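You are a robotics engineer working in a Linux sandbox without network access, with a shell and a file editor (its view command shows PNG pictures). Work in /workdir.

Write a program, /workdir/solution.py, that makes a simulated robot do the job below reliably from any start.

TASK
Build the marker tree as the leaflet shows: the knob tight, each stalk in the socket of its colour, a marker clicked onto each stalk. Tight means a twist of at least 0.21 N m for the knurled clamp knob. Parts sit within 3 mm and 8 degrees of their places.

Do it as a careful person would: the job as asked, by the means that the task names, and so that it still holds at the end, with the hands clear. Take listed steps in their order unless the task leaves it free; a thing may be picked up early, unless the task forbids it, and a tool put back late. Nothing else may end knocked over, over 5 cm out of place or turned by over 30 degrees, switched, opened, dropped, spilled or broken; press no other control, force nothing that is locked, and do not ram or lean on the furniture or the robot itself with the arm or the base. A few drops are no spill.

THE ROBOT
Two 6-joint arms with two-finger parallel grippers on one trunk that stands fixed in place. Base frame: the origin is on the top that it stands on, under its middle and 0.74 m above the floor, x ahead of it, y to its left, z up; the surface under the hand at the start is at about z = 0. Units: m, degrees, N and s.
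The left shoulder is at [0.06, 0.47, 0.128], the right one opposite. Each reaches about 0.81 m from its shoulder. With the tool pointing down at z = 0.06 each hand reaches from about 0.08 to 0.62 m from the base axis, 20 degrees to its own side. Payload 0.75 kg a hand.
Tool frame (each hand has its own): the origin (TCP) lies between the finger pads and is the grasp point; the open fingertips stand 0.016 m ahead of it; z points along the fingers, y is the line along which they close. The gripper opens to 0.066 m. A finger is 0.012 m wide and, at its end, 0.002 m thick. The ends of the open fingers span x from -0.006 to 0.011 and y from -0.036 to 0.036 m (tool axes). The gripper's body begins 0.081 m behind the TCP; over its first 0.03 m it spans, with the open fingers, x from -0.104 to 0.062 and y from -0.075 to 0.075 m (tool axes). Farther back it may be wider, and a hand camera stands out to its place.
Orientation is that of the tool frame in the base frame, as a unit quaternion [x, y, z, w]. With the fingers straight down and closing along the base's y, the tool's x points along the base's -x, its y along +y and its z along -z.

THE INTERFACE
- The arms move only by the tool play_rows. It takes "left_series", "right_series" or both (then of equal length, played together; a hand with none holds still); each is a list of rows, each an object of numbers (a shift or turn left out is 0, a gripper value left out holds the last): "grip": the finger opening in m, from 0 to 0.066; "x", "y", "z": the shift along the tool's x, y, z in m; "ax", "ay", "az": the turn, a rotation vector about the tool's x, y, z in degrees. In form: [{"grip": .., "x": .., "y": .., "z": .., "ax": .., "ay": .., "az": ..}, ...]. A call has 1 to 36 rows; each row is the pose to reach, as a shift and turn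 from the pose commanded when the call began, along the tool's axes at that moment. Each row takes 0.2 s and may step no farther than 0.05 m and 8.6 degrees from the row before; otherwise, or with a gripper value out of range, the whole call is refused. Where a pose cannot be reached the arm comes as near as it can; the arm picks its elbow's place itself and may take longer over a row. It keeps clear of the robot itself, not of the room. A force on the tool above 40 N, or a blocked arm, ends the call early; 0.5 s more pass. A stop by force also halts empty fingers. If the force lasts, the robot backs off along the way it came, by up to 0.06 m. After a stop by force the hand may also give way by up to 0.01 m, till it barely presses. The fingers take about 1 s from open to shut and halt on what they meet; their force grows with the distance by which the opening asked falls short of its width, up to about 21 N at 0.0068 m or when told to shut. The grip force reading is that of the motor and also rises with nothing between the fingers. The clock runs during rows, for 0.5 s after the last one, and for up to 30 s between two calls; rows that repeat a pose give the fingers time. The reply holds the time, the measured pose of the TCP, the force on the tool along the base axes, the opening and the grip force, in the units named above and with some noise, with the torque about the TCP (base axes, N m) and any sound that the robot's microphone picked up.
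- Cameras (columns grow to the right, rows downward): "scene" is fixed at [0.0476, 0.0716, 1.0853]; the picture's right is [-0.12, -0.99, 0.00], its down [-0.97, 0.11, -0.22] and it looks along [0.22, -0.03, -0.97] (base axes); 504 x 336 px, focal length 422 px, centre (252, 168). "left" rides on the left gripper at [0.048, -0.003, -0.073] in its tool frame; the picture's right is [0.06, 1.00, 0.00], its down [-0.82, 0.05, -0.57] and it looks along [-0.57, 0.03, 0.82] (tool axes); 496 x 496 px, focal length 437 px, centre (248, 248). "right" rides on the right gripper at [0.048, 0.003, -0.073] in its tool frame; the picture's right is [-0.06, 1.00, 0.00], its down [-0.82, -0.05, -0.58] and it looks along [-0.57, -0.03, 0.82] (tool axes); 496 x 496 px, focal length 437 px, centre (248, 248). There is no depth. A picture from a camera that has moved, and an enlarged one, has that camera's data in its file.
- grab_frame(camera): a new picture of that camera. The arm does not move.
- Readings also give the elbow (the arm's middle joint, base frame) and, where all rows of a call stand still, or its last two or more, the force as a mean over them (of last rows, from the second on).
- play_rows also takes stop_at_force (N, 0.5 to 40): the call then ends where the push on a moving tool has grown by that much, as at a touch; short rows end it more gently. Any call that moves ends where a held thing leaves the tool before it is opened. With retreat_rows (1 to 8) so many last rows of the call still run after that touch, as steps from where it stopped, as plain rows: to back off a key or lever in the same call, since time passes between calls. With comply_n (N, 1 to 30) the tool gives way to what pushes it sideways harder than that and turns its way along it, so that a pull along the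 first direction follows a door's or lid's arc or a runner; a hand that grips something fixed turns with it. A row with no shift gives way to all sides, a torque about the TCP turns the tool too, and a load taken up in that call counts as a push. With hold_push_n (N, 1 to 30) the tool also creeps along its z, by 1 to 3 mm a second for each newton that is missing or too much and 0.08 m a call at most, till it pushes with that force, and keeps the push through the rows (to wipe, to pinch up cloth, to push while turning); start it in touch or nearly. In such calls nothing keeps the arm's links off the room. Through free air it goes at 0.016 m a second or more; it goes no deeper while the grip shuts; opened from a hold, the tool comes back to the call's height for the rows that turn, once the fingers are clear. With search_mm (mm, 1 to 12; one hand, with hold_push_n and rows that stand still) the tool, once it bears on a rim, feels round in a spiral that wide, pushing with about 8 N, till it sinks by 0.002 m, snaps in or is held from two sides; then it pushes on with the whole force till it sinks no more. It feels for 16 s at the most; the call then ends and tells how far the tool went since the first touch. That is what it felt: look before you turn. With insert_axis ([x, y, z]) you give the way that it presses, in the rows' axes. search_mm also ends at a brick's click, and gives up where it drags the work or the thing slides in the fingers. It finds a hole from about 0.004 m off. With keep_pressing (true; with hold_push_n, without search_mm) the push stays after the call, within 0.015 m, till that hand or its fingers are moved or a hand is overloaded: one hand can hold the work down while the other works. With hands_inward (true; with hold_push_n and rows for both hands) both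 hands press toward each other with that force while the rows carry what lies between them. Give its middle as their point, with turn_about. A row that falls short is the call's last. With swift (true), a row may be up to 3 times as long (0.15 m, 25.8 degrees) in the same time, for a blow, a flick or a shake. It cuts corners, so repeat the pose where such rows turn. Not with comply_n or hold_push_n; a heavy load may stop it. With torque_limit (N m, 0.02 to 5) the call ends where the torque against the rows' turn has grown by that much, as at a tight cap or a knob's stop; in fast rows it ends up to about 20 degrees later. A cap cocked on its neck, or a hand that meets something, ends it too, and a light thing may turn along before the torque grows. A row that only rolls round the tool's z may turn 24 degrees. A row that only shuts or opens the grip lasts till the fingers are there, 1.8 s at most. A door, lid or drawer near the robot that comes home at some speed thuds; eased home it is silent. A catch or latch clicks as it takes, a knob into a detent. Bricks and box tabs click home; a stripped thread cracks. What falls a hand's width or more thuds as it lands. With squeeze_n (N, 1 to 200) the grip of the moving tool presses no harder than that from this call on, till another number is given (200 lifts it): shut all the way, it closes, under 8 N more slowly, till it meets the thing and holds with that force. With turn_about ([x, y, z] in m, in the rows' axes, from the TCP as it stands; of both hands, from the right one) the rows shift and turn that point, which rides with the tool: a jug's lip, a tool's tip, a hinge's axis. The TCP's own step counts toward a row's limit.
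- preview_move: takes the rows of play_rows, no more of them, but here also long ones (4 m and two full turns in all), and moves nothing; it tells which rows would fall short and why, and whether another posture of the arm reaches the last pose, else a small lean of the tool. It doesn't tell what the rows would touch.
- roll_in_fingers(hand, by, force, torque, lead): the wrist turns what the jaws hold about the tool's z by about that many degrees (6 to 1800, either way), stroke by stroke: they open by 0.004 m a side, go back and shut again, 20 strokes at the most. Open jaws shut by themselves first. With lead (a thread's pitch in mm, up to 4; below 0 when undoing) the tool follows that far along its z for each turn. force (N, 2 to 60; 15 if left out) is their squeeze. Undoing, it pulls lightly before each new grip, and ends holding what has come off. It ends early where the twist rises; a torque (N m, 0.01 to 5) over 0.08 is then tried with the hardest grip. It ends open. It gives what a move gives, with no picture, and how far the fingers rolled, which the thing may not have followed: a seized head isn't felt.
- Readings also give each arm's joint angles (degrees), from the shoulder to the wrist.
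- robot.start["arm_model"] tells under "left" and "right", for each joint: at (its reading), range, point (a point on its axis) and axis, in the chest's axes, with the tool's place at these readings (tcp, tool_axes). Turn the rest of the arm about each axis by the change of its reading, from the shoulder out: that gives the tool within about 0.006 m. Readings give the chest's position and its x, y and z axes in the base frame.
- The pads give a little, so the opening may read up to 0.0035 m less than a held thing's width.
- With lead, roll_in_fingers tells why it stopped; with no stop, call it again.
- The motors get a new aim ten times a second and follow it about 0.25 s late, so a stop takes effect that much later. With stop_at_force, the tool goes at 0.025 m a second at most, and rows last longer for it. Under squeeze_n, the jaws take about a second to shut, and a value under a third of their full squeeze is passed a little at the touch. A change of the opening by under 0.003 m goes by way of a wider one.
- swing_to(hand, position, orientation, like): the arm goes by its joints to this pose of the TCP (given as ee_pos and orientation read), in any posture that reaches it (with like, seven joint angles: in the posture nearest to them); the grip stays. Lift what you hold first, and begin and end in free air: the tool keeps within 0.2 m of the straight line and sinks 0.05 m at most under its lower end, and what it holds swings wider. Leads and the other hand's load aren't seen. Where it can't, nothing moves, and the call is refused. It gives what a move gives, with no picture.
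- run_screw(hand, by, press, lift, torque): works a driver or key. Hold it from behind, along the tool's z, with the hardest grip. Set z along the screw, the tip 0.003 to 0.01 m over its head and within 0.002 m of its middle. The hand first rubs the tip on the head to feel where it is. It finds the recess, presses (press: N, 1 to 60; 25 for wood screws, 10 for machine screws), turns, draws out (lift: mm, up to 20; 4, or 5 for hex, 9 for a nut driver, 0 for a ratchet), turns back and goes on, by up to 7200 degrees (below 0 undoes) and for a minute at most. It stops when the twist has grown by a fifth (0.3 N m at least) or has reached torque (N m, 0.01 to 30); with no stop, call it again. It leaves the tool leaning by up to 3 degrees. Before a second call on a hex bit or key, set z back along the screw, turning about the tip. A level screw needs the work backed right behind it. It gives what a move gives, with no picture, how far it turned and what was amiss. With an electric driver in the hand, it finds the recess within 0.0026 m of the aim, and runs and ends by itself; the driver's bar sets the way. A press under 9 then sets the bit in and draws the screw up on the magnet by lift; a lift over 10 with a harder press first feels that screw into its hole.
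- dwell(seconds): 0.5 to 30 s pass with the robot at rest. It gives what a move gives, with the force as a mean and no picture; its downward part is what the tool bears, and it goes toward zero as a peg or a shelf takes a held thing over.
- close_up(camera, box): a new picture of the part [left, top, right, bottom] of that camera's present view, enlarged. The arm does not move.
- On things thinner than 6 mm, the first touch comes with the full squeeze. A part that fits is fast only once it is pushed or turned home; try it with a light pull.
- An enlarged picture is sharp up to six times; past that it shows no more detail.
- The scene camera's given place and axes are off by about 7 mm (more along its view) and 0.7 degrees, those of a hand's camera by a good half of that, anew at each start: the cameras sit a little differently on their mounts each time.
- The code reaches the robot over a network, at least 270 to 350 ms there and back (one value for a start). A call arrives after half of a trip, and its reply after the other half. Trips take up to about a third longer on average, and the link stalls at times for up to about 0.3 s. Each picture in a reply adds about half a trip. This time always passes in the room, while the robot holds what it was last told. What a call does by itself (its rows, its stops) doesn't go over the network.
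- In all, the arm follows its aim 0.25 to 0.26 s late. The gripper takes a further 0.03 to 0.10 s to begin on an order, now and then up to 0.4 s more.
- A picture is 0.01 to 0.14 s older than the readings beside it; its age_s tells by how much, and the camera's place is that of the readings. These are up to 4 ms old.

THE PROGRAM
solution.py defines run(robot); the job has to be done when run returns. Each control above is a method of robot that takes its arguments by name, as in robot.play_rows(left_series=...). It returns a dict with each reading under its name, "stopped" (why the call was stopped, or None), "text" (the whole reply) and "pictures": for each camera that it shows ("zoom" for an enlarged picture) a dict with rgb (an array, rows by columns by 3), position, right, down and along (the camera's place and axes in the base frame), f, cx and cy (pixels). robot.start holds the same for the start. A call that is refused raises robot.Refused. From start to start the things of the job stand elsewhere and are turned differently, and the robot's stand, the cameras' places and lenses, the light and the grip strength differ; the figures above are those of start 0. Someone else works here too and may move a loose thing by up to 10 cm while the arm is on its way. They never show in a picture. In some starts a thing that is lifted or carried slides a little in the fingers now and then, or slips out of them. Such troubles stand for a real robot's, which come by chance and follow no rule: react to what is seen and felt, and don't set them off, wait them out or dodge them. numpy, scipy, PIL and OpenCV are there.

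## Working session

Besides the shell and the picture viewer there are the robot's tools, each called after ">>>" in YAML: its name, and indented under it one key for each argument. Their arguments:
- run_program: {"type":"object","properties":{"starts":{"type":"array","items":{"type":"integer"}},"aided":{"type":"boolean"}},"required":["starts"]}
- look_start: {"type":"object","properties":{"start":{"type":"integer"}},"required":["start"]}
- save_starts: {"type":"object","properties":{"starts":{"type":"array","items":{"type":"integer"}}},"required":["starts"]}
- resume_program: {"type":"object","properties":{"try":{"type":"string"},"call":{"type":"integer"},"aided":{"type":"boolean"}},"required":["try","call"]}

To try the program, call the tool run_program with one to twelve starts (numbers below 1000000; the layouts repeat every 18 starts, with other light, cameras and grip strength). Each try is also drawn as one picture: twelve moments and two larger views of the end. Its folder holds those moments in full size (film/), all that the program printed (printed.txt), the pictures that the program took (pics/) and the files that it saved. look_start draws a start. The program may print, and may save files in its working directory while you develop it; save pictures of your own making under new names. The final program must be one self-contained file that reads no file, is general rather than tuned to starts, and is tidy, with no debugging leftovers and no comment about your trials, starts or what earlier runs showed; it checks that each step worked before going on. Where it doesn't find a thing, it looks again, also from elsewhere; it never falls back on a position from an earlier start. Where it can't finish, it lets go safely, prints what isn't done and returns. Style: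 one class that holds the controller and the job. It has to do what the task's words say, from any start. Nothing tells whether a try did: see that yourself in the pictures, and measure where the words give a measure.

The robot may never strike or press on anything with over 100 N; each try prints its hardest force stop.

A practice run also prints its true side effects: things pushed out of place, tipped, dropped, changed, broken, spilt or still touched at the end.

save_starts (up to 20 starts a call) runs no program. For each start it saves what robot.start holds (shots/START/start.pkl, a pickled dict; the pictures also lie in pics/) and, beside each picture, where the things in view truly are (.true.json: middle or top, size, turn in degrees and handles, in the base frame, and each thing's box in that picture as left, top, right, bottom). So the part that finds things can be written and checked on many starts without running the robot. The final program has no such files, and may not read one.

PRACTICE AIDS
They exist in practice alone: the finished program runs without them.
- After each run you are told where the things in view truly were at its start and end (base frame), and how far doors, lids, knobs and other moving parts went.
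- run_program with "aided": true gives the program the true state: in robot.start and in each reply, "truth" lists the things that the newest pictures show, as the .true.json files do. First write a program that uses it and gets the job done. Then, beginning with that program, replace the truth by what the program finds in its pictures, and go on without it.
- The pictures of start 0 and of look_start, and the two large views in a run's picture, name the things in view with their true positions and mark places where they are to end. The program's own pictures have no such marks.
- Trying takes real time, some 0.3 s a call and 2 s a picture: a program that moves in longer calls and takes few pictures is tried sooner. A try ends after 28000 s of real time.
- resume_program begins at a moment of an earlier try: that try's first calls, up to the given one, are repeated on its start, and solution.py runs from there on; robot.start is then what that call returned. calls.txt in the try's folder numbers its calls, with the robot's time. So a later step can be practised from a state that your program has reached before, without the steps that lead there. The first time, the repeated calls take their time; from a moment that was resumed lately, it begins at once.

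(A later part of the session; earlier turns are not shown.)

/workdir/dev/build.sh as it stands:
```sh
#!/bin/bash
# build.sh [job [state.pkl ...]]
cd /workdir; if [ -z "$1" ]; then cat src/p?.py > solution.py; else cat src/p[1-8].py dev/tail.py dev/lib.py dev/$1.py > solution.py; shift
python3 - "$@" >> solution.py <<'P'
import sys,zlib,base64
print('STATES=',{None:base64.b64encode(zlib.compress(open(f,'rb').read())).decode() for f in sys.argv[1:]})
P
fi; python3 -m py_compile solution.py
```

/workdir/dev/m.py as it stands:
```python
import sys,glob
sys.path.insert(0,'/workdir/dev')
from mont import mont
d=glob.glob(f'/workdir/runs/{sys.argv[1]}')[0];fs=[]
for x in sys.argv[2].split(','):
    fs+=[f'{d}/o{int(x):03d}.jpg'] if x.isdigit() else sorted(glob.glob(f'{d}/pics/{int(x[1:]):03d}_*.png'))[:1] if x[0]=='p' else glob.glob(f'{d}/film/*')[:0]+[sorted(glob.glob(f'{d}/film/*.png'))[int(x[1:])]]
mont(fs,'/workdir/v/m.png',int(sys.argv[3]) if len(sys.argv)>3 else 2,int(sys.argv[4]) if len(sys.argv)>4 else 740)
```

```bash
cd /workdir; cat src/p4.py src/p5.py
```

```text
    # -------------------------------------------------------------------------------------- looking

    def picture(self, camera):
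        picture = self.ask("grab_frame", camera=camera)["pictures"][camera]
        if camera in SIDES:
            self.read_camera(camera, picture)
            self.loosen(camera)
        return prepare(picture["rgb"], picture["f"], (picture["cx"], picture["cy"]), camera_frame(camera))

    def enlarged(self, camera, point, size):
        """An enlarged picture of so many pixels round a point."""
        lens = self.lenses[camera]
        middle = project(lens, self.place(camera_frame(camera)), point)
        corner = np.clip(middle - size / 2, 0, lens.size - size).astype(int).tolist()
        picture = self.ask("close_up", camera=camera, box=corner + [edge + size for edge in corner])["pictures"]["zoom"]
        return prepare(picture["rgb"], picture["f"], (picture["cx"], picture["cy"]), camera_frame(camera))

    def overview(self):
        """The scene camera's whole view, three times enlarged, pieced together from nine tiles."""
        plain = self.ask("grab_frame", camera="scene")["pictures"]["scene"]
        height, width = plain["rgb"].shape[:2]
        whole = cv2.resize(plain["rgb"], None, fx=3, fy=3).astype(np.float32)
        for row, column in itertools.product(range(3), repeat=2):
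            area = [column * width // 3, row * height // 3, (column + 1) * width // 3, (row + 1) * height // 3]
            tile = self.ask("close_up", camera="scene", box=area)["pictures"]["zoom"]["rgb"]
            part = whole[3 * area[1]:3 * area[3], 3 * area[0]:3 * area[2]]
            part[:] = cv2.resize(tile, part.shape[1::-1]) * (part.mean((0, 1)) / tile.mean((0, 1)))
        self.table_view = prepare(whole, 3 * plain["f"], (3 * plain["cx"], 3 * plain["cy"]), "scene")
        return self.table_view

    def look(self, side):
        """Takes a picture with a hand's camera and fits all that is known to it."""
        view, arm = self.picture(side), self.arms[side]
        if not arm.held and arm.opening > 30 and self.see(view, side):
            arm.fingers_seen = True
        for name in SEARCH_ORDER[1:]:
            if self.known(name) and not self.is_held(name) and self.see(view, name) is False and self.is_loose(name):
                self.anchor(name, self.place(name), MISLAID)
                if not self.see(view, name):
                    self.find(view, name, nearby=self.place(name))
        return view

    def look_at(self, side, target, distance, swerve=0, lean=0):
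        """Looks at a point, from the arm's own side or so far round from it; None if the camera cannot get there."""
        heading = np.degrees(np.arctan2(target[1] - 470 * SIDES[side], target[0] - 60))
        pose = self.viewpoint(side, np.array(target, float), distance, pointing_down(heading + swerve, lean))
        if pose is None:
            return None
        self.park(other_side(side))
        self.go_to(side, pose)
        if not self.arms[side].held and self.arms[side].opening < FULL_OPENING - 5:
            self.set_fingers(side, FULL_OPENING)
        return self.look(side)

    def nearer_first(self, point):
        return sorted(SIDES, key=lambda side: (bool(self.arms[side].held), -SIDES[side] * point[1]))

    def missing(self):
        return [name for name in PARTS if not self.known(name)]

    def find_missing(self, view):
        for name in SEARCH_ORDER:
            if not self.known(name) and (name not in self.seats or self.seats[name][0] == "rack"):
                if not self.find(view, name) and name in MARKERS:
                    break

    def search_views(self):
        """Pictures round where the missing parts were last seen, from the scene camera, and all over the table."""
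        spots = [self.last_seen[name] for name in self.missing() if name in self.last_seen and not self.blind()]
        for swerve, spot in itertools.product((0, 70, -70), spots):
            yield self.look_at(self.nearer_first(spot)[0], (*spot[:2], 10), 320, swerve, 20)
        for side in SIDES:
            self.park(side)
        yield self.overview()
        for swerve, side in itertools.product((0, 80, -80), SIDES):
            for x, y in SWEEP:
                yield self.look_at(side, (x, y * SIDES[side], 0), 420 if self.blind() else 330, swerve, 20)

    def locate(self, *names):
        """Makes sure that one of these parts is known, by a search for all that are missing."""
        if not any(map(self.known, names)):
            for view in filter(None, self.search_views()):
                self.find_missing(view)
                if not self.missing():
                    break
        if not any(map(self.known, names)):
            self.vain_searches += 1
            self.mirages.clear()
            raise RuntimeError(f"{label(names[0])} is nowhere to be seen")

    def dismiss(self, name):
        """Gives up a belief, and is wary of finding the like at the same place."""
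        self.mirages.append(self.place(name)[:3, 3])
        self.forget(name)

    def verify(self, name):
        """Takes a closer look at a loose part, and searches for it anew unless it shows there."""
        spot = self.place(name)[:3, 3]
        view = self.look_at(self.nearer_first(spot)[0], spot, 250, 0, 20)
        if not view or self.shows(view, name) is False:
            self.dismiss(name)
            self.locate(name)

    def survey(self):
        """Finds the things, and learns the errors of each arm and camera from several looks at them."""
        for side, arm in self.arms.items():
            self.follow(side, [np.r_[arm.joints[0], arm.joints[1] - 20, arm.joints[2:]], PARKED])
        self.find_missing(self.overview())
        self.locate("foot")
        seen = set()
        for side in ("right", "left"):
            foot, own = self.place("foot")[:3, 3] + 30 * Z, (260, 270 * SIDES[side], 0)
            for target, distance, swerve in ((foot, 330, 0), (foot, 250, 65), (foot, 250, -65), (own, 330, 0)):
                if view := self.look_at(side, target, 420 if self.blind() else distance, swerve):
                    self.find_missing(view)
                    seen.update(name for name in GRIPS if self.known(name) and self.shows(view, name))
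        for name in GRIPS:
            if name not in seen and self.known(name) and self.is_loose(name):
                self.verify(name)
        for name in self.missing()[:1]:
            self.locate(name)

    def measure_boss(self, side, swerve):
        """Turns the believed foot to its square boss, by the directions of the edges in an enlarged picture."""
        view = self.look_at(side, carry(self.place("foot"), BOSS_TOP * Z), 150, swerve, 20)
        if not view:
            return False
        self.insist(view, "foot")
        foot = self.place("foot")
        view = self.enlarged(side, carry(foot, BOSS_TOP * Z), 124)
        eye = inv(foot) @ self.place(view.camera)
        x, y = np.meshgrid(*[np.arange(-9, 9.1, 0.2)] * 2)
        points = np.dstack([x, y, np.full_like(x, BOSS_TOP - 0.4)])
        down, right = np.gradient(cv2.GaussianBlur(sample(view.tone, project(view, eye, points))[..., 0], (0, 0), 1.5))
        stud = rod(5, BOSS_TOP - 1, STUD_TOP + 1, "metal")
        clear = np.isinf(pierce(stud, eye[:3, 3], unit(points.reshape(-1, 3) - eye[:3, 3]))[0])
        slopes = (right + 1j * down)[clear.reshape(x.shape) & (np.hypot(x, y) < 8)]
        vote = (slopes ** 4 / (abs(slopes) ** 2 + 1e-12)).sum() / (abs(slopes) ** 2).sum()
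        if abs(vote) > 0.3:
            self.spin("foot", np.degrees(np.angle(vote)) / 4)
        return abs(vote) > 0.3

    def track(self, view, name):
        """Fits a body and what is joined to it, allowing for a slide in the fingers or a small push.

        Returns the share of their edges that the picture bears out; None if too little is in sight to tell."""
        root = self.root(name)
        counts = {other: self.edges(view, other).bounding.sum()
                  for other in MODELS if self.known(other) and self.root(other) == root}
        largest = sorted(counts, key=counts.get, reverse=True)
        shown = [other for other in largest if counts[other] >= 14 and (other in largest[:4] or other == name)]
        if not shown:
            return None

        def fitted():
            for other in shown:
                self.see(view, other)
            return np.average([self.support(view, other) for other in shown], weights=list(map(counts.get, shown)))

        before = copy.deepcopy(self.belief)
        share = fitted()
        if share < (0.85 if len(shown) == 1 else 0.72):
            steady, self.belief = self.belief, before
            if self.is_held(name):
                pad = self.pad(self.belief.frames[name].parent, name)
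                self.unsettle(name, ROLLED if name in MARKERS else SLID, pad)
            else:
                self.unsettle(root, (5, 5, 0, 0, 0, 4))
            if (loose := fitted()) > share + 0.1:
                return loose
            self.belief = steady
        return share if share >= 0.35 or sum(counts.values()) >= 30 else None

    def shows(self, view, name, needed=LEAST_SUPPORT):
        """Whether a fitted body is borne out by a picture; None if too little of it is in sight."""
        return bool(self.support(view, name) > needed) if self.edges(view, name).bounding.sum() >= 20 else None

    def insist(self, view, name):
        """Fails, with the belief put right as far as this picture allows, unless a body is where it was."""
        share, root = self.track(view, name), self.root(name)
        if share is None:
            return
        if share < (LEAST_SUPPORT if root == name else 0.35):
            self.dismiss(root)
            self.find_missing(view)
        elif root == name:
            if name in (*MARKERS, *SOCKETS) and share < 0.85 and self.find(view, name, share + 0.08, self.place(name)):
                raise RuntimeError(f"{label(name)} rests otherwise than it seemed")
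            return
        elif name not in (*MARKERS, *SOCKETS) or self.shows(view, name, 0.3) is not False:
            return
        elif root == "rack" or name not in self.seats:
            self.forget(name)
        raise RuntimeError(f"{label(name)} is not where it was")

    def evidence(self, view, name):
        """By how many the edges of a body that the picture bears out exceed those that it does not."""
        return (2 * self.support(view, name) - 1) * self.edges(view, name).bounding.sum()

    def find_in_fingers(self, view, side):
        """Looks for a held part that has swung far round the pads, rolled between them, or slid down to its shaft."""
        name, before = self.arms[side].held, self.belief
        pad, pose, guesses = self.pad(side, name), self.place(name), []
        slides = range(0, int(STALK_LENGTHS[name]) - 30, 5) if name in SOCKETS else (0,)
        rolls = range(-40, 41, 8) if name in MARKERS else (0,)
        for slide, swing, roll in itertools.product(slides, range(-48, 49, 8), rolls):
            guess = pad @ turn(Y, swing) @ turn(X, roll) @ inv(pad) @ pose @ shift(z=-slide)
            edges = outline(view, self.place(view.camera), {**self.bodies(view), name: (guess, MODELS[name])}, name)
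            if edges.bounding.sum() >= 20:
                score = best_shifts(view, edges, 12)[0][0] * likeness(view, edges)
                guesses.append((score * np.sqrt(edges.bounding.sum()), guess))
        best = (max(self.evidence(view, name), 0) + 0.15 * self.edges(view, name).bounding.sum(), before)
        for _, guess in sorted(guesses, key=lambda entry: -entry[0])[:6]:
            self.belief = copy.deepcopy(before)
            self.anchor(name, guess, (3, 0.6, 4, 5, 5, 5) if name in MARKERS else (3, 0.6, 4, 1.5, 5, 1.5), side, pad)
            self.see(view, name)
            best = better(best, (self.evidence(view, name), self.belief))
        self.belief = best[1]

    def grip_tilt(self, side):
        """The angle between the fingers and the axis of the part that they hold."""
        return angle_between(-self.belief.frames[self.arms[side].held].local[:3, 2], Z)

    def sight_from_above(self, side, name):
        """Fits a held part and the body below it to the scene camera, which sees past a hand that comes in level."""
        held = self.arms[side].held
        view = self.enlarged("scene", self.place(held)[:3, 3], 84)
        self.track(view, name)
        self.track(view, held)

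    def confirm(self, side, name=None):
        """Fits the held part and a body to a new picture."""
        view, held = self.picture(side), self.arms[side].held
        if held and not self.holds(side):
            raise RuntimeError(f"{label(held)} has left the fingers")
        if held and (self.track(view, held) or 0) < (0.65 if held in MARKERS else 0.48):
            self.find_in_fingers(view, side)
        if name:
            self.insist(view, name)
    # ------------------------------------------------------------------------------------- handling

    def pad(self, side, name):
        """The frame between the fingers at which they hold this part."""
        return self.place(side) @ shift(GRIPS[name].pad[0], 0, GRIPS[name].pad[1])

    def holds(self, side):
        return bool(self.arms[side].held) and self.arms[side].opening > 3

    def grasp(self, plan):
        """Closes the fingers on a part, looking at it again and again on the way."""
        name, side, arm = plan.name, plan.side, self.arms[plan.side]
        hand = HAND_BODY + finger_room(opening_for(name))

        def tool(back=0):
            return self.place(name) @ plan.grip @ shift(z=-back)

        self.park(other_side(side))
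        self.allow_play(name)
        self.missed_grips.append((side, tool()))
        for swerve in (0, 60, -60):
            if not arm.fingers_seen:
                self.look_at(side, self.place(name)[:3, 3], 300, swerve)
        obstacles = self.obstacles(side)
        distance = next((back for back in (100, 70) if self.strain(side, tool(back), hand, obstacles) < np.inf), 45)
        self.go_to(side, tool(distance))
        self.set_fingers(side, opening_for(name))
        self.confirm(side, name)
        self.go_to(side, tool(30))
        self.confirm(side, name)
        if self.clearance(side, self.line_to(side, tool())[-1], hand, self.obstacles(side)) < 0:
            raise RuntimeError(f"there is no room for the hand at {label(name)}")
        self.glide(side, tool(5), ease=False)
        self.confirm(side, name)
        for _ in range(3):
            if max(abs(between(self.place(side), tool())[:3])) > 1.2 and not self.is_held_up(side):
                self.steer(side, tool())
        self.set_fingers(side, 0)
        if abs(arm.opening + 1.5 - GRIPS[name].width) > 4:
            raise RuntimeError(f"the fingers missed {label(name)}")
        self.missed_grips.clear()

    def take(self, plan):
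        name, side = plan.name, plan.side
        self.grasp(plan)
        tool, pose = self.place(side), self.place(name)
        aside = (inv(tool) @ pose @ plan.grip)[1, 3]
        self.arms[side].held, self.caught = name, False
        self.seats.pop(name, None)
        self.fallen.discard(name)
        self.anchor(name, shift(*-aside * tool[:3, 1]) @ pose, GRIPPED, side, self.pad(side, name))
        self.glide(side, shift(z=LIFT) @ tool, 6, False)
        self.confirm(side)

    def choose_goal(self, side, goals):
        """The easiest goal for the held part, as it lies in the fingers; None if there is none."""
        name = self.arms[side].held
        hand = HAND_BODY + finger_room(opening_for(name) - 6)
        cost, goal = self.best_goal(side, inv(self.belief.frames[name].local), goals, hand, self.obstacles(side), True)
        return goal if cost < np.inf else None

    def over_seat(self, name, parent, seat):
        return between(self.place(parent) @ seat, self.place(name))

    def line_up(self, side, parent, seat, clear, entry):
        """Brings the held part down over its seat in steps that shrink, each making up for the error of the last.

        Returns False if something holds it up on the way."""
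        name = self.arms[side].held

        def tool(height):
            return self.place(parent) @ shift(z=height) @ seat @ inv(self.belief.frames[name].local)

        self.park(other_side(side))
        hover = min(clear + 45, HOVER)
        self.go_to(side, tool(hover if self.within_reach(side, tool(hover)) else hover - 10))
        self.confirm(side, parent)
        self.glide(side, tool(clear + 14), ease=False)
        self.confirm(side, parent)
        for count in range(12):
            miss = apart(self.place(parent) @ seat, self.place(name))
            height = miss[2] - entry
            if height < 3.5 and norm(miss[:2]) < 0.9 or height < 0.5 or self.caught or self.is_held_up(side):
                break
            lower = entry + max(2, height - 8, 0.45 * height)
            self.steer(side, tool(min(lower, miss[2])), self.belief.frames[name].local[:3, 3])
            if count == 1:
                self.confirm(side, parent)
            if count in (0, 1) and parent and self.grip_tilt(side) > STEEP:
                self.sight_from_above(side, parent)
        return not self.is_held_up(side)

    def lower(self, side, parent, seat, push):
        """Lowers the held part until it clicks, or is held up so that the aim runs ahead of it by push."""
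        name, ahead = self.arms[side].held, 0
        height = apart(self.place(parent) @ seat, self.place(name))[2]
        while ahead < push and height > -3 and not self.caught:
            stride, before = np.clip(height - 2, 3.5, 5), height
            self.advance(side, -stride * Z)
            height = apart(self.place(parent) @ seat, self.place(name))[2]
            ahead += stride - (before - height)

    def let_go(self, side):
        """Opens the fingers and draws back; where the part is has to be seen anew."""
        arm = self.arms[side]
        if arm.held:
            self.forget(arm.held)
            if not self.holds(side):
                self.fallen.add(arm.held)
        arm.held, self.caught = None, False
        self.set_fingers(side, min(arm.opening + 15, FULL_OPENING))
        self.back_off(side, -45 * self.place(side)[:3, 2])

    def set_down(self, side, goals):
        """Puts the held part on the table, at one of the goals."""
        name, goal = self.arms[side].held, self.choose_goal(side, goals)
        if goal is None:
            raise RuntimeError(f"there is no place to put {label(name)} down")
        if self.line_up(side, None, goal, 0, 3):
            self.lower(side, None, goal, 6)
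        pose = self.place(name)
        self.let_go(side)
        self.anchor(name, shift(*pose[:2, 3] - goal[:2, 3]) @ goal, (3, 3, 0.3, 0.1, 0.1, 3))
        self.confirm(side, name)

    def insert(self, side, step, seat):
        """Brings the held part onto its seat, and fails, still holding it, if it does not go home."""
        name = self.arms[side].held
        beyond, aside, angle = RETRY_SHIFTS[len(self.jams)]
        across = (seat @ inv(self.belief.frames[name].local))[:3, 1]
        x, y, _ = beyond * np.cross(across, Z) + aside * across
        self.allow_play(step.parent)
        if self.line_up(side, step.parent, shift(x, y) @ seat @ turn(Z, angle), step.clear, step.entry):
            self.lower(side, step.parent, seat, step.push)
        elif not self.caught:
            raise RuntimeError(f"{label(name)} is held up on its way down")
        self.allow_play(step.parent)
        if step is KNOB_STEP:
            self.start_thread(side)
        elif not self.caught:
            self.confirm(side)
            miss = apart(self.place(step.parent) @ seat, self.place(name))
            self.caught = norm(miss[:2]) < 1.5 and -1.5 < miss[2] < 2.5 if name in MARKERS else miss[2] < 4
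        if not self.caught:
            raise RuntimeError(f"{label(name)} did not go home")

    def allow_play(self, name):
        if name in SOCKETS:
            self.unsettle(name, PLAY, self.place(name))

    def check_seat(self, side, name, step, seat, highest):
        """Sees whether a part that was let go is on its seat, and records it if so."""
        def seen_in(view):
            self.anchor(name, self.place(step.parent) @ seat, (0.5, 0.5, 4, lean, lean, 2), step.parent)
            if view and self.track(view, name) and self.shows(view, name):
                return True
            del self.belief.frames[name]

        lean = 2 if name in ("cross", *SOCKETS) else 0.5
        middle = carry(self.place(step.parent) @ seat, SKINS[name].mean(0))
        self.seats.pop(name, None)
        more_views = (self.look_at(side, middle, 200, swerve, 10) for swerve in (0, 70, -70))
        if not (seen_in(self.picture(side)) or any(map(seen_in, more_views))):
            self.fallen.add(name)
            raise RuntimeError(f"{label(name)} is not on its seat")
        miss = self.over_seat(name, step.parent, seat)
        if miss[2] > highest or norm(miss[3:5]) > 6:
            raise RuntimeError(f"{label(name)} sits too high or askew")
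        self.fallen.discard(name)
        self.seats[name] = step.parent, self.belief.frames[name].local

    # ------------------------------------------------------------------------------------- the knob

    def free_roll(self, side):
        """The least and the greatest roll that the hand is free to make from here."""
        obstacles = self.obstacles(side)

        def free(angle):
            joints = self.arms[side].joints - SIDES[side] * angle * np.eye(6)[5]
            return abs(joints[5]) < 155 and self.clearance(side, joints, HAND_BODY, obstacles) > 8

        return [max(itertools.takewhile(free, range(way, 32 * way, way)), key=abs, default=0) for way in (-10, 10)]

    def start_thread(self, side):
        """Turns the knob onto the stud, and tries with a light pull whether the thread has caught it."""
        self.caught = True
        self.roll(side, min(self.free_roll(side)[1], 120), 12, torque_limit=0.15)
        self.regain_aim(side)
        height = self.place(side)[2, 3]
        self.advance(side, 7 * Z)
        self.caught = self.place(side)[2, 3] - height < 2.5
        self.regain_aim(side)
        self.unsettle("foot", (2, 2, 0, 0, 0, 2))

    def twist(self, side):
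        """The torque with which the wrist turns the hand, friction included."""
        return np.dot(self.reply[side + "_ft_torque"], -self.place(side)[:3, 2])

    def turn_home(self, side, span, friction):
        """Twists on in small steps until the knob resists firmly or the fingers keep slipping; returns the peak."""
        twists = []
        for _ in range(int(span / 4)):
            self.roll(side, 4, 2.1, 2)
            twists.append(self.twist(side) - friction)
            firm = sum(twist > 0.1 for twist in twists)
            if sum(twist > FIRM_TWIST for twist in twists) > 1 or firm > 12 or len(twists) > 12 and not firm:
                break
        return np.mean(sorted(twists)[-2:])

    def tighten(self):
        """Runs the knob down stroke by stroke, and twists it tight."""
        self.locate("knob")
        plan = self.plan("knob", [(0, self.place("knob"))], True)
        if plan.cost == np.inf:
            raise RuntimeError("no hand can get at the knob")
        side, frictions, snug, twist = plan.side, [], False, 0
        self.grasp(plan)
        span = np.ptp(self.free_roll(side))
        for _ in range(int(2400 / max(span, 60)) + 5):
            self.set_fingers(side, GRIPS["knob"].width + 12)
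            self.roll(side, self.free_roll(side)[0], hold=2)
            frictions.append(-self.twist(side))
            self.set_fingers(side, 0)
            if snug:
                twist = self.turn_home(side, span, max(np.median(frictions), 0.08) + 0.03)
                snug = twist > 0.1
            else:
                self.advance(side, -THREAD_PITCH * span / 360 * Z)
                snug = not self.roll(side, span, 12, torque_limit=0.15)
            if twist > LEAST_TWIST:
                break
        self.let_go(side)
        self.unsettle("foot", (3, 3, 0, 0, 0, 4))
        self.check_seat(side, "knob", KNOB_STEP, KNOB_STEP.seat, KNOB_STEP.entry)
        if twist <= LEAST_TWIST or self.over_seat("knob", "cross", KNOB_STEP.seat)[2] > 2:
            raise RuntimeError("the knob is not tight on the washer")
        self.tight = True
        print(f"The knob holds a twist of {twist:.2f} N m.")
```

```bash
cd /workdir; grep -E "LINED|LOWERED|SEAT|FAIL|see s |STEP" runs/034_start40/dev.txt | cut -c1-220 | tail -22; grep -E "LINED|LOWERED|SEAT|FAIL|STEP" runs/033_start40/dev.txt | cut -c1-200 | tail -32; python3 dev/m.py 034_start40 6,9,23,26,15,34 3 450
```

```text
[14 t881 r41] LOWERED [ 1.4  0.1  8.4 -0.9  0.4 -0. ] open 13.6 [-3.1, 6.7, 10.0]
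[15 t881 r43] FAIL the green stalk did not go home
[17 t885 r52] STEP the green stalk in its socket
[23 t899 r75]   see s cross False sup 0.30 chi 1 [-0.  0.  0. -0.  0.  0.] [153.3  12.9  49.5]
[23 t899 r75]   see s yellow False sup 0.06 chi 0 [ 0.  0.  0.  0. -0. -0.] [101.8  19.4  54.7]
[23 t899 r76]   see s blue False sup 0.02 chi 0 [-0.  0.  0. -0.  0. -0.] [161.2  84.6  56. ]
[23 t899 r76]   see s foot False sup 0.20 chi 0 [ 0.  0.  0. -0. -0. -0.] [154.7  13.5   0.6]
[23 t899 r76]   see s cross True sup 0.81 chi 0 [-0.   2.1 -0.  -0.  -0.  -0.2] [155.4  12.6  49.4]
[23 t899 r77]   see s yellow True sup 0.83 chi 2 [-0.1 -0.2 -0.1 -0.  -0.   0.1] [103.9  19.1  54.6]
[23 t899 r77]   see s blue True sup 0.79 chi 1 [-0.1  0.1 -0.1  0.   0.  -0. ] [163.6  84.1  55.9]
[23 t899 r77]   see s foot True sup 0.75 chi 1 [ 0.1  0.2  0.  -0.  -0.   0. ] [156.9  13.2   0.6]
[23 t899 r77]   see s green True sup 0.68 chi 20 [-1.3  0.7 -0.5 -0.   0.3 -0.4] [213.8   5.8  78.2]
[23 t899 r78]   see s green True sup 0.74 chi 3 [-0.6  0.7 -1.6  1.  -5.2  0.1] [213.2   5.7  77.1]
[26 t904 r93]   see s cross True sup 0.81 chi 0 [-0.  0. -0. -0. -0. -0.] [155.4  12.8  49.4]
[26 t904 r94]   see s foot True sup 0.83 chi 0 [-0.   0.1 -0.  -0.   0.   0.1] [156.8  13.4   0.6]
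[26 t904 r94]   see s yellow True sup 0.83 chi 1 [-0.  -0.  -0.1 -0.   0.   0. ] [103.9  19.3  54.6]
[26 t904 r94]   see s blue True sup 0.80 chi 0 [-0.1  0.1 -0.1  0.  -0.  -0. ] [163.7  84.4  55.8]
[26 t904 r94]   see s green True sup 0.63 chi 5 [ 0.6  0.  -0.1  0.  -0.4  0. ] [214.1   5.1  73.9]
[26 t904 r94]   see s green True sup 0.77 chi 0 [ 1.3 -0.3 -0.6 -0.3 -2.4 -0. ] [213.4   5.3  73.4]
[27 t913 r97] LINED True [-0.4 -0.5 18.8  0.5  0.3 -0.4] open 13.6 lead 2.5
[33 t921 r110] LOWERED [-0.2 -1.6  0.6 -0.2  0.4 -0. ] open 13.6 [-1.3, 3.1, 8.9]
[37 t928 r126] SEAT green [ 0.3  0.9  1.3 -0.5  3.8  0. ]
[758 t1850 r2392] STEP a marker on the green stalk
[771 t1882 r2436] FAIL no hand can bring the fourth marker to its seat
[773 t1887 r2439] STEP inspect
[783 t1934 r2498] STEP a marker on the green stalk
[796 t1973 r2549] FAIL no hand can bring the fourth marker to its seat
[798 t1978 r2553] STEP a marker on the green stalk
[811 t2011 r2599] FAIL no hand can bring the fourth marker to its seat
[813 t2016 r2602] STEP inspect
[823 t2062 r2655] STEP a marker on the green stalk
[836 t2096 r2695] FAIL no hand can bring the fourth marker to its seat
[838 t2101 r2699] STEP a marker on the green stalk
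[851 t2130 r2739] FAIL no hand can bring the fourth marker to its seat
[853 t2135 r2743] STEP inspect
[863 t2178 r2791] STEP a marker on the green stalk
[876 t2216 r2840] FAIL no hand can bring the fourth marker to its seat
[878 t2221 r2843] STEP a marker on the green stalk
[891 t2253 r2886] FAIL no hand can bring the fourth marker to its seat
[893 t2258 r2889] STEP inspect
[903 t2302 r2942] STEP a marker on the green stalk
[916 t2337 r2988] FAIL no hand can bring the fourth marker to its seat
[918 t2342 r2992] STEP a marker on the green stalk
[931 t2368 r3028] FAIL no hand can bring the fourth marker to its seat
[933 t2373 r3031] STEP inspect
[943 t2414 r3081] STEP a marker on the green stalk
[956 t2448 r3125] FAIL no hand can bring the fourth marker to its seat
[958 t2453 r3128] STEP a marker on the green stalk
[971 t2480 r3165] FAIL no hand can bring the fourth marker to its seat
[973 t2485 r3169] STEP inspect
[983 t2529 r3218] STEP a marker on the green stalk
[996 t2561 r3257] FAIL no hand can bring the fourth marker to its seat
[998 t2566 r3261] STEP a marker on the green stalk
[1011 t2592 r3294] FAIL no hand can bring the fourth marker to its seat
```

View /workdir/v/m.png

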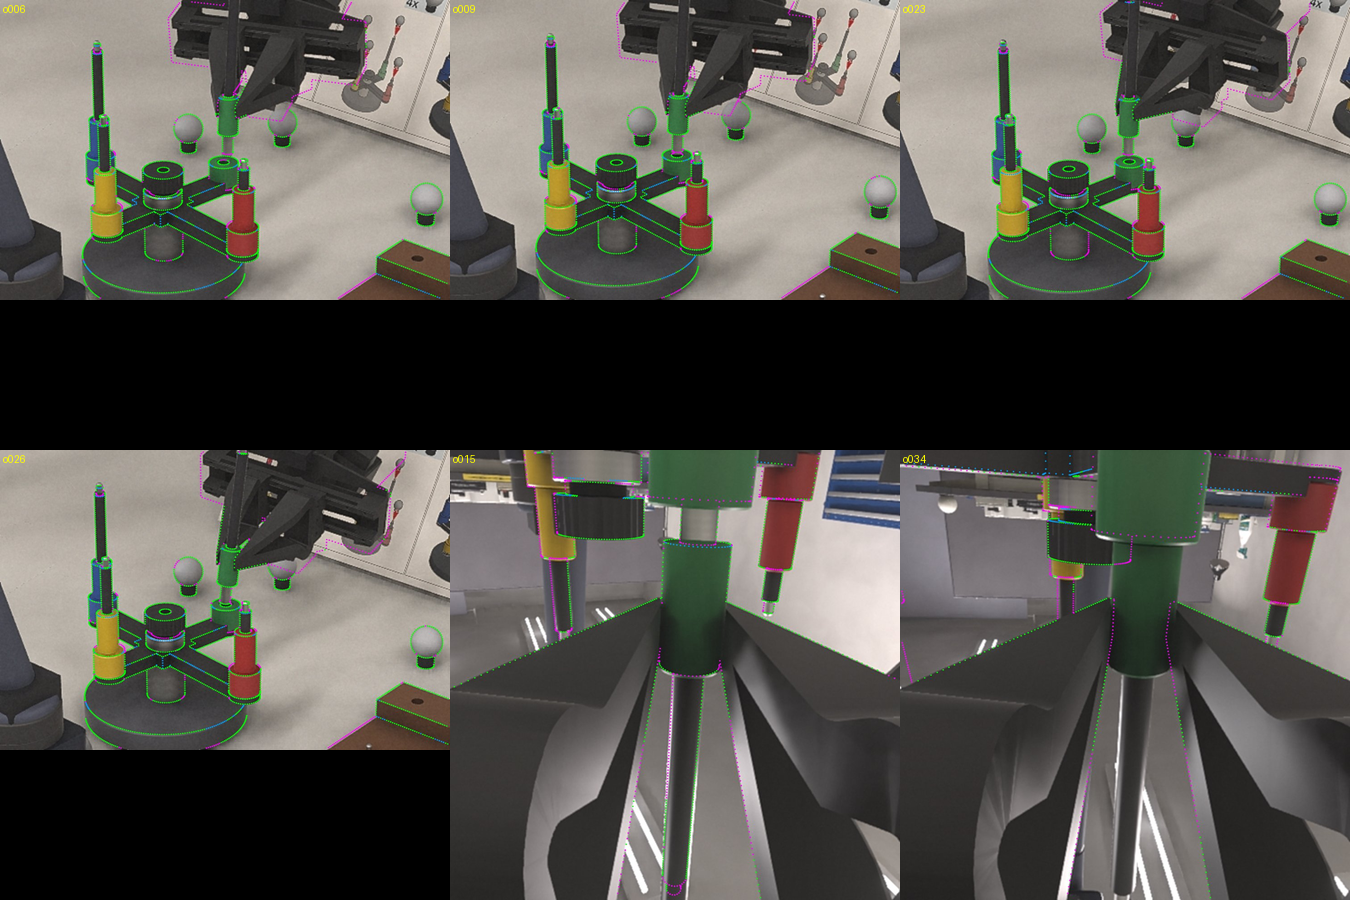

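```bash
cd /workdir; grep -E "LINED|LOWERED|SEAT|FAIL|STEP" runs/033_start47/dev.txt | awk -F'[[ ]' '$2>=340 && $2<=420' | cut -c1-160; echo; grep -E "LINED|LOWERED|SEAT|FAIL|STEP" runs/033_start40/dev.txt | awk -F'[[ ]' '$2>=340 && $2<=470' | cut -c1-160; dev/build.sh jone runs/033_start47/m_355.pkl
```

```text
[350 t836 r1176] LINED True [ 0.  -0.8 18.4 -0.6  0.  -0.1] open 13.8 lead 1.5
[352 t838 r1180] LOWERED [ 0.6  1.5 16.2  0.2 -0.3 -0.1] open 13.8 [-1.9, -4.7, 7.3]
[353 t838 r1182] FAIL the yellow stalk did not go home
[355 t843 r1190] STEP the yellow stalk in its socket
[365 t859 r1210] LINED True [ 0.3 -1.1 17.  -0.3 -0.  -0.3] open 13.8 lead 1.8
[367 t862 r1215] LOWERED [ 0.2  0.8 15.7  0.4 -0.7 -0.2] open 13.8 [-2.7, -3.9, 7.8]
[368 t862 r1216] FAIL the yellow stalk did not go home
[370 t866 r1223] STEP the yellow stalk in its socket
[379 t894 r1257] LINED True [-0.4 -0.3 19.5 -0.1 -0.   0.3] open 13.8 lead 3.1
[382 t898 r1264] LOWERED [-0.5  2.  15.5  1.6  0.2  2.6] open 13.8 [-0.8, -6.7, 10.5]
[383 t898 r1268] FAIL the yellow stalk did not go home
[385 t903 r1278] STEP the yellow stalk in its socket
[396 t938 r1332] LINED True [ 0.4  0.2  5.9 -0.1  0.5 -0.2] open 13.8 lead 1.8
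[400 t943 r1337] LOWERED [ 0.5  2.7  0.9  0.8  0.9 -0.6] open 13.8 [-6.5, -3.5, 9.4]
[403 t948 r1344] FAIL the yellow stalk has to be taken anew
[404 t952 r1346] STEP the red stalk in its socket

[351 t847 r1225] LINED True [ 0.4  0.8 17.4 -0.1  0.2  0.4] open 13.6 lead 1.6
[353 t850 r1230] LOWERED [ 1.  -0.9 17.3 -1.2  0.7  0.5] open 13.6 [-5.6, 7.5, 7.2]
[354 t850 r1233] FAIL the green stalk did not go home
[356 t855 r1242] STEP the green stalk in its socket
[366 t878 r1276] LINED True [ 0.7 -0.5 18.6  0.   0.   0.2] open 13.6 lead 4.9
[368 t881 r1282] LOWERED [ 1.  -0.2 18.5 -1.   0.3  0.2] open 13.6 [-1.4, 4.3, 11.6]
[369 t881 r1285] FAIL the green stalk did not go home
[371 t886 r1296] STEP the green stalk in its socket
[381 t913 r1342] LINED True [ 0.4  0.5 18.6  0.4 -0.4 -0.9] open 13.6 lead 2.0
[383 t916 r1347] LOWERED [ 2.1  0.  18.6 -0.5 -0.3  1. ] open 13.6 [-1.1, 5.4, 9.0]
[384 t916 r1351] FAIL the green stalk did not go home
[386 t921 r1361] STEP the green stalk in its socket
[393 t942 r1390] LINED True [-0.2  0.2  6.1 -0.   0.2 -0. ] open 13.6 lead 1.3
[397 t948 r1395] LOWERED [ 0.6 -0.3  0.3 -0.1  0.2  0. ] open 13.6 [-1.9, -0.3, 24.0]
[400 t952 r1400] FAIL the green stalk has to be taken anew
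[402 t958 r1403] STEP the green stalk in its socket
[422 t1005 r1463] LINED True [ 0.2  0.1 18.1  0.   0.  -0.1] open 13.6 lead 1.9
[424 t1008 r1468] LOWERED [ 0.5 -0.6 17.6 -0.9  0.2 -0. ] open 13.6 [2.1, 0.3, 11.3]
[425 t1008 r1471] FAIL the green stalk did not go home
[427 t1013 r1481] STEP the green stalk in its socket
[435 t1037 r1513] LINED True [ 0.1 -0.1 17.4 -0.3  0.  -0.2] open 13.6 lead 1.0
[437 t1040 r1520] LOWERED [ 0.5 -1.2 17.3 -1.4  0.4 -0.2] open 13.6 [-1.2, 5.2, 11.3]
[438 t1040 r1523] FAIL the green stalk did not go home
[440 t1044 r1533] STEP the green stalk in its socket
[449 t1069 r1570] LINED True [ 0.3 -0.1 18.6 -0.3 -0.8 -0.5] open 13.6 lead 1.9
[451 t1072 r1575] LOWERED [ 1.5 -0.6 17.1 -1.1 -0.7  1.6] open 13.6 [1.0, 0.7, 8.6]
[452 t1072 r1578] FAIL the green stalk did not go home
[454 t1076 r1591] STEP the green stalk in its socket
[463 t1105 r1624] LINED True [ 0.6 -0.8  3.4  0.5 -0.3  0.1] open 13.6 lead 1.7
[466 t1109 r1627] LOWERED [ 1.8 -0.3  1.8  0.2 -0.7 -0.3] open 13.6 [-6.6, 2.8, 11.8]
[469 t1113 r1634] FAIL the green stalk is not where it was
```

>>> resume_program:
  try: "033_start47"
  call: 355

```text
start 47: the program ran to its end; ended at 906 s after 35 calls; force stops 0; side effects: none; picture: runs/035_start47/film.png
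truly, at the start (base frame, m): marker foot middle [0.239, 0.049, 0.038], turned 85.0 degrees; marker cross middle [0.22, 0.334, 0.011], turned -19.0 degrees; thick washer middle [0.243, 0.145, 0.005], turned 13.0 degrees; marker stalk middle [0.261, -0.231, 0.04], turned -80.0 degrees; marker stalk middle [0.243, -0.129, 0.07], turned -80.0 degrees; marker stalk middle [0.27, -0.282, 0.06], turned -80.0 degrees; marker stalk middle [0.252, -0.18, 0.05], turned -80.0 degrees; knurled clamp knob middle [0.434, 0.108, 0.008], turned 139.0 degrees; reflecting marker middle [0.374, 0.06, 0.016], turned 33.0 degrees; reflecting marker middle [0.286, 0.206, 0.016], turned -139.0 degrees; reflecting marker middle [0.47, -0.145, 0.016], turned 172.0 degrees; reflecting marker middle [0.357, -0.115, 0.016], turned 91.0 degrees; marker rack middle [0.224, -0.211, 0.01], turned -80.0 degrees; leaflet middle [0.587, 0.143, 0.133], turned -96.0 degrees
truly, at the end (base frame, m): marker foot middle [0.239, 0.05, 0.038], turned 84.0 degrees; marker cross middle [0.242, 0.043, 0.061], turned -95.0 degrees; thick washer middle [0.238, 0.05, 0.064], turned 41.0 degrees; marker stalk middle [0.394, -0.028, 0.007], turned -114.0 degrees; marker stalk middle [0.298, 0.044, 0.119], turned -79.0 degrees; marker stalk middle [0.245, 0.121, 0.109], turned -7.0 degrees; marker stalk middle [0.187, 0.054, 0.099], turned -149.0 degrees; knurled clamp knob middle [0.239, 0.05, 0.077], turned 96.0 degrees; reflecting marker middle [0.374, 0.06, 0.016], turned 33.0 degrees; reflecting marker middle [0.286, 0.206, 0.016], turned -139.0 degrees; reflecting marker middle [0.47, -0.145, 0.016], turned 172.0 degrees; reflecting marker middle [0.327, 0.012, 0.011], turned 67.0 degrees; marker rack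 middle [0.225, -0.213, 0.01], turned -80.0 degrees; leaflet middle [0.587, 0.143, 0.133], turned -96.0 degrees
the yellow stalk did not go home
ok at try 2
```

```bash
cd /workdir; grep -E "LINED|LOWERED|SEAT|FAIL|see s |STEP" runs/035_start47/dev.txt | cut -c1-180 | grep -vE "see s (blue|green|foot|red)"; cat src/p6.py
```

```text
[0 t843 r0] STEP the yellow stalk in its socket
[6 t852 r18]   see s cross True sup 0.53 chi 31 [ 0.  -0.7 -0.4  0.2  0.1  0.1] [240.5  50.8  50. ]
[6 t852 r18]   see s knob True sup 0.79 chi 2 [ 0.  -0.1 -0.1  0.   0.   0. ] [240.1  51.3  68.9]
[6 t852 r19]   see s yellow True sup 0.68 chi 12 [ 0.9 -0.3  0.1  0.1 -0.3  0.1] [187.7  56.5  79.8]
[6 t852 r19]   see s yellow True sup 0.76 chi 1 [ 1.5 -0.   2.   0.2 -0.9 -0.1] [188.   57.2  81.8]
[9 t856 r30]   see s cross True sup 0.80 chi 1 [-0.  -0.1  0.   0.   0.  -0. ] [239.9  50.9  50. ]
[9 t856 r31]   see s knob True sup 0.75 chi 0 [ 0. -0. -0.  0. -0.  0.] [239.8  51.3  68.9]
[9 t856 r31]   see s yellow True sup 0.79 chi 3 [ 0.3 -0.1 -0.   0.  -0.1  0. ] [188.4  55.2  75.6]
[9 t856 r31]   see s yellow True sup 0.83 chi 0 [ 0.8  0.   0.5  0.1 -0.6 -0. ] [188.8  55.6  76.1]
[10 t863 r35] LINED True [ 0.6 -0.4 16.5 -0.2 -0.3  0.3] open 13.8 lead 1.8
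[12 t866 r41] LOWERED [ 1.3  0.8 16.   0.5 -0.8  0.3] open 13.8 [-2.8, -1.0, 7.5]
[13 t866 r44] FAIL the yellow stalk did not go home
[15 t870 r54] STEP the yellow stalk in its socket
[21 t881 r73]   see s cross True sup 0.83 chi 1 [-0. -0. -0.  0.  0. -0.] [239.8  51.   50. ]
[21 t881 r73]   see s knob True sup 0.76 chi 0 [ 0. -0. -0.  0. -0.  0.] [239.7  51.3  68.9]
[21 t881 r74]   see s yellow True sup 0.79 chi 0 [ 0.1 -0.  -0.   0.  -0.1 -0. ] [187.4  55.4  78.6]
[21 t881 r74]   see s yellow True sup 0.84 chi 0 [ 0.6  0.2 -0.6  0.3 -0.5  0. ] [187.6  55.9  78. ]
[24 t885 r86]   see s cross True sup 0.82 chi 0 [-0. -0. -0.  0.  0. -0.] [239.7  51.   50. ]
[24 t885 r86]   see s knob True sup 0.76 chi 0 [ 0.  0. -0.  0. -0.  0.] [239.6  51.4  68.9]
[24 t885 r87]   see s yellow True sup 0.82 chi 1 [ 0.1  0.  -0.   0.  -0.1 -0. ] [187.2  54.8  75.4]
[24 t885 r87]   see s yellow True sup 0.86 chi 0 [ 0.5  0.2 -0.7  0.3 -0.4  0. ] [187.4  55.2  74.7]
[24 t885 r87] LINED True [-0.3 -0.6 19.8 -0.5 -0.2  0.2] open 13.8 lead 1.1
[31 t899 r106] LOWERED [ 0.2  0.8 -0.2  0.2 -0.9  0.1] open 13.8 [-2.1, -6.6, 10.7]
[35 t905 r119] SEAT yellow [-0.   0.6  0.5  0.5  1.6  0. ]
    # ------------------------------------------------------------------------------------ the steps

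    def is_done(self, step):
        return self.tight if step is TIGHT_STEP else any(name in step.parts for name in self.seated_on(step.parent))

    def to_do(self):
        return [step for step in STEPS if not self.is_done(step)]

    def spare(self, step):
        """The parts that could serve for a step."""
        return [name for name in step.parts if name not in MARKERS or name not in self.seats]

    def goals(self, step):
        """The poses that a step's part may take, each with its cost; one at which it jammed costs more."""
        seats = zip(self.turn_costs, spun(step.seat, 90)) if step is CROSS_STEP else zip([0] * 24, spun(step.seat))
        return [(cost + 2 * sum(abs(between(seat, jam)[5]) < 40 for jam in self.jams), self.place(step.parent) @ seat)
                for cost, seat in seats]

    def plan_step(self, step, goals):
        plans = [self.plan(name, goals, step is KNOB_STEP) for name in self.spare(step) if self.known(name)]
        return min(plans, key=lambda plan: plan.cost, default=None)

    def pretend(self, step, name, quarter):
        """Takes a step as done with this part, and the cross as standing at this quarter turn."""
        self.seats[name] = step.parent, step.seat @ turn(Z, 90 * quarter)
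        self.anchor(name, self.place(step.parent) @ self.seats[name][1], SEATED, step.parent)

    def rehearse(self, quarter):
        """Goes through the remaining steps in mind; a list of (step, plan)."""
        plans = []
        with self.imagining():
            for step in self.to_do():
                if step.parts and self.known(step.parent):
                    seats = [step.seat @ turn(Z, 90 * quarter)] if step is CROSS_STEP else spun(step.seat, 30)
                    plan = self.plan_step(step, [(0, self.place(step.parent) @ seat) for seat in seats])
                    if plan:
                        plans.append((step, plan))
                        self.pretend(step, plan.name, quarter)
        return plans

    def could_mount(self, step, name, pose, quarter):
        """Whether a part at this pose could be mounted once the steps before its own are done."""
        with self.imagining():
            self.anchor(name, pose, ON_TABLE)
            for earlier in itertools.takewhile(lambda other: other is not step, self.to_do()):
                for part in [part for part in self.spare(earlier) if part != name][:1]:
                    self.pretend(earlier, part, quarter)
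            return self.plan(name, self.goals(step), step is KNOB_STEP).cost < np.inf

    def is_bare(self, point, room, taken):
        """Whether a point of the table lies so far from all that is taken, and the table round it shows nothing."""
        steps = np.linspace(-1, 1, 11) * min(room - 10, 30)
        square = np.array([(point[0] + x, point[1] + y, 0) for x in steps for y in steps])
        return (np.min(norm(taken[:, :2] - point[:2], axis=1) - taken[:, 3]) > room and np.ptp(
            sample(self.table_view.tone, project(self.table_view, self.place("scene"), square)), axis=0).max() < 0.15)

    def resting_places(self, name):
        """Lists of goals on bare table; within a list the part rests alike.

        Standing comes before lying, and the spots within easy reach of both arms before the others."""
        taken = self.obstacles("left", name)
        taken = taken[taken[:, 2] < 120]
        if self.known("foot") and "cross" not in self.seats:
            taken = np.vstack([taken, (*self.place("foot")[:3, 3], 100)])
        spots = []
        for x, y in sorted(itertools.product(range(120, 461, 20), range(-340, 341, 20)),
                           key=lambda spot: np.hypot(spot[0] - 60, abs(spot[1]) + 470) + 2 * max(200 - spot[0], 0)):
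            if (len(spots) < 14 and all(norm(spot[:2, 3] - (x, y)) > 50 for spot in spots)
                    and self.is_bare(np.array([x, y]), 125 if name == "cross" else 50, taken)):
                spots.append(shift(x, y))
        lying = [spot @ rest for rest in resting_poses(name)[1::5 if name in SOCKETS else 2] for spot in spots]
        if name in SOCKETS:
            along = np.outer((0, 0.7, 1), STALK_LENGTHS[name] * Z)
            lying = [pose for pose in lying if all(self.is_bare(point, 25, taken) for point in carry(pose, along))]
        return [[(10 * (pose[2, 2] < 0.7), goal) for goal in spun(pose)] for pose in spots + lying]

    def relay(self, step, name, quarter):
        """Moves a part to a place from which it can be mounted when its turn comes."""
        for side in SIDES:
            self.park(side)
        self.overview()
        for goals in self.resting_places(name):
            plan = self.plan(name, goals)
            if plan.cost < np.inf and self.could_mount(step, name, goals[0][1], quarter):
                self.take(plan)
                return self.set_down(plan.side, goals)
        if self.is_loose(name):
            self.verify(name)
        raise RuntimeError(f"no hand can bring {label(name)} to its seat")

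    def put_aside(self, side):
        self.set_down(side, [goal for goals in self.resting_places(self.arms[side].held) for goal in goals])

    def prepare_tree(self):
        """Chooses the turn of the cross that leaves the later steps easiest, and moves markers it would shut in."""
        sides = self.nearer_first(self.place("foot")[:3, 3])
        if not any(self.measure_boss(side, swerve) for swerve in (0, 50, -50) for side in sides):
            raise RuntimeError("the square boss of the foot does not show")
        rehearsals = [self.rehearse(quarter) for quarter in range(4)]
        self.turn_costs = [sum(min(plan.cost, 25) for _, plan in plans[1:]) for plans in rehearsals]
        quarter = np.argmin([sum(min(plan.cost, 25) for _, plan in plans) for plans in rehearsals])
        for step, plan in rehearsals[quarter]:
            if plan.name in MARKERS and plan.cost == np.inf and not any(map(self.holds, SIDES)):
                self.relay(step, plan.name, quarter)

    def fetch(self, step):
        self.locate(*self.spare(step))
        plan = self.plan_step(step, self.goals(step))
        if plan.cost == np.inf:
            self.relay(step, plan.name, 0)
            plan = self.plan_step(step, self.goals(step))
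        if plan.cost == np.inf:
            raise RuntimeError(f"no hand can bring {label(plan.name)} to its seat")
        self.take(plan)

    def mount(self, step):
        self.locate(step.parent)
        if step is CROSS_STEP and not self.turn_costs:
            self.prepare_tree()
        if not any(map(self.holds, SIDES)):
            self.fetch(step)
        side = next(filter(self.holds, SIDES))
        name, goal = self.arms[side].held, self.choose_goal(side, self.goals(step))
        grip, tilt = inv(self.belief.frames[name].local), self.grip_tilt(side)
        askew = name == "knob" and tilt > 6 or name in MARKERS and not shows_neck(grip, 23)
        patience = 3 if tilt > STEEP else len(RETRY_SHIFTS)
        if name not in step.parts or goal is None or askew or len(self.jams) >= patience:
            self.jams = []
            self.put_aside(side)
            raise RuntimeError(f"{label(name)} has to be taken anew")
        seat = inv(self.place(step.parent)) @ goal
        try:
            self.insert(side, step, seat)
        except RuntimeError:
            if not self.caught and (self.holds(side) or not self.known(step.parent)):
                self.jams.append(seat)
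                raise
        highest = step.entry if step is KNOB_STEP else 2.5
        if name in MARKERS:
            highest = np.inf if self.caught else -np.inf
        self.let_go(side)
        self.locate(step.parent)
        self.check_seat(side, name, step, seat, highest)

    def inspect(self):
        """Looks the tree over, and strikes off stalks and markers that are not on it."""
        self.locate("foot")
        top = self.place("foot")[:3, 3] + 110 * Z
        verdicts = {name: [] for name in (*MARKERS, *SOCKETS) if name in self.seats and self.seats[name][0] != "rack"}
        for side, swerve in itertools.product(self.nearer_first(top), (25, -25)):
            if all(True in verdict for verdict in verdicts.values()):
                break
            if view := self.look_at(side, top, 300, swerve, 20):
                self.insist(view, "foot")
                for name, verdict in verdicts.items():
                    verdict.append(self.shows(view, name))
        for name, verdict in verdicts.items():
            if name in self.seats and True not in verdict and verdict.count(False) > 1:
                print(f"{label(name).capitalize()} is no longer on the tree.")
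                for gone in (*self.seated_on(name), name):
                    self.seats.pop(gone)
                    self.fallen.add(gone)
                self.forget(name)

    def recover(self):
        """Brings the hands clear after a failure; a part that is still held stays in the fingers."""
        for side, arm in self.arms.items():
            if self.holds(side) and not self.caught:
                self.back_off(side, 40 * Z)
                self.confirm(side)
            elif max(abs(arm.joints - PARKED)) > 5:
                self.let_go(side)

    def next_step(self, tries):
        """The steps come in their order, but a stalk that gives trouble waits for the other stalks."""
        steps = self.to_do()
        if steps and steps[0] in STALK_STEPS:
            return min((step for step in steps if step in STALK_STEPS),
                       key=lambda step: (not self.is_held(step.parts[0]), tries[step.title] // 2))
        return next(iter(steps), None)

    def build(self):
        tries, upset, inspected = Counter(), False, False
        while self.to_do() or not inspected:
            if max(tries.values(), default=0) >= TRIES or self.vain_searches >= VAIN_SEARCHES:
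                return
            step = self.next_step(tries)
            try:
                if upset:
                    self.recover()
                    if step in MARKER_STEPS and tries[step.title] % 2 == 0:
                        self.inspect()
                        step = self.next_step(tries)
                if step is TIGHT_STEP:
                    self.tighten()
                elif step:
                    self.mount(step)
                else:
                    self.inspect()
                upset, inspected, self.jams = False, step is None, []
            except RuntimeError as trouble:
                title = step.title if step else "the last look"
                print(f"Trouble with {title}: {trouble}.")
                tries[title] += 1
                upset = True

    def withdraw(self):
        """Puts down what is still held and takes both hands away."""
        for side in SIDES:
            for action in (self.put_aside, self.let_go, self.park):
                try:
                    if self.arms[side].held or action == self.park:
                        action(side)
                except RuntimeError as trouble:
                    print(f"Trouble in withdrawing the {side} hand: {trouble}.")

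    def run(self):
        try:
            self.survey()
        except RuntimeError as trouble:
            print(f"Trouble with the first look round: {trouble}.")
        if self.known("foot"):
            self.build()
        self.withdraw()
        titles = [step.title for step in self.to_do()]
        print("Not done: " + "; ".join(titles) + "." if titles else "The marker tree is built.")
```

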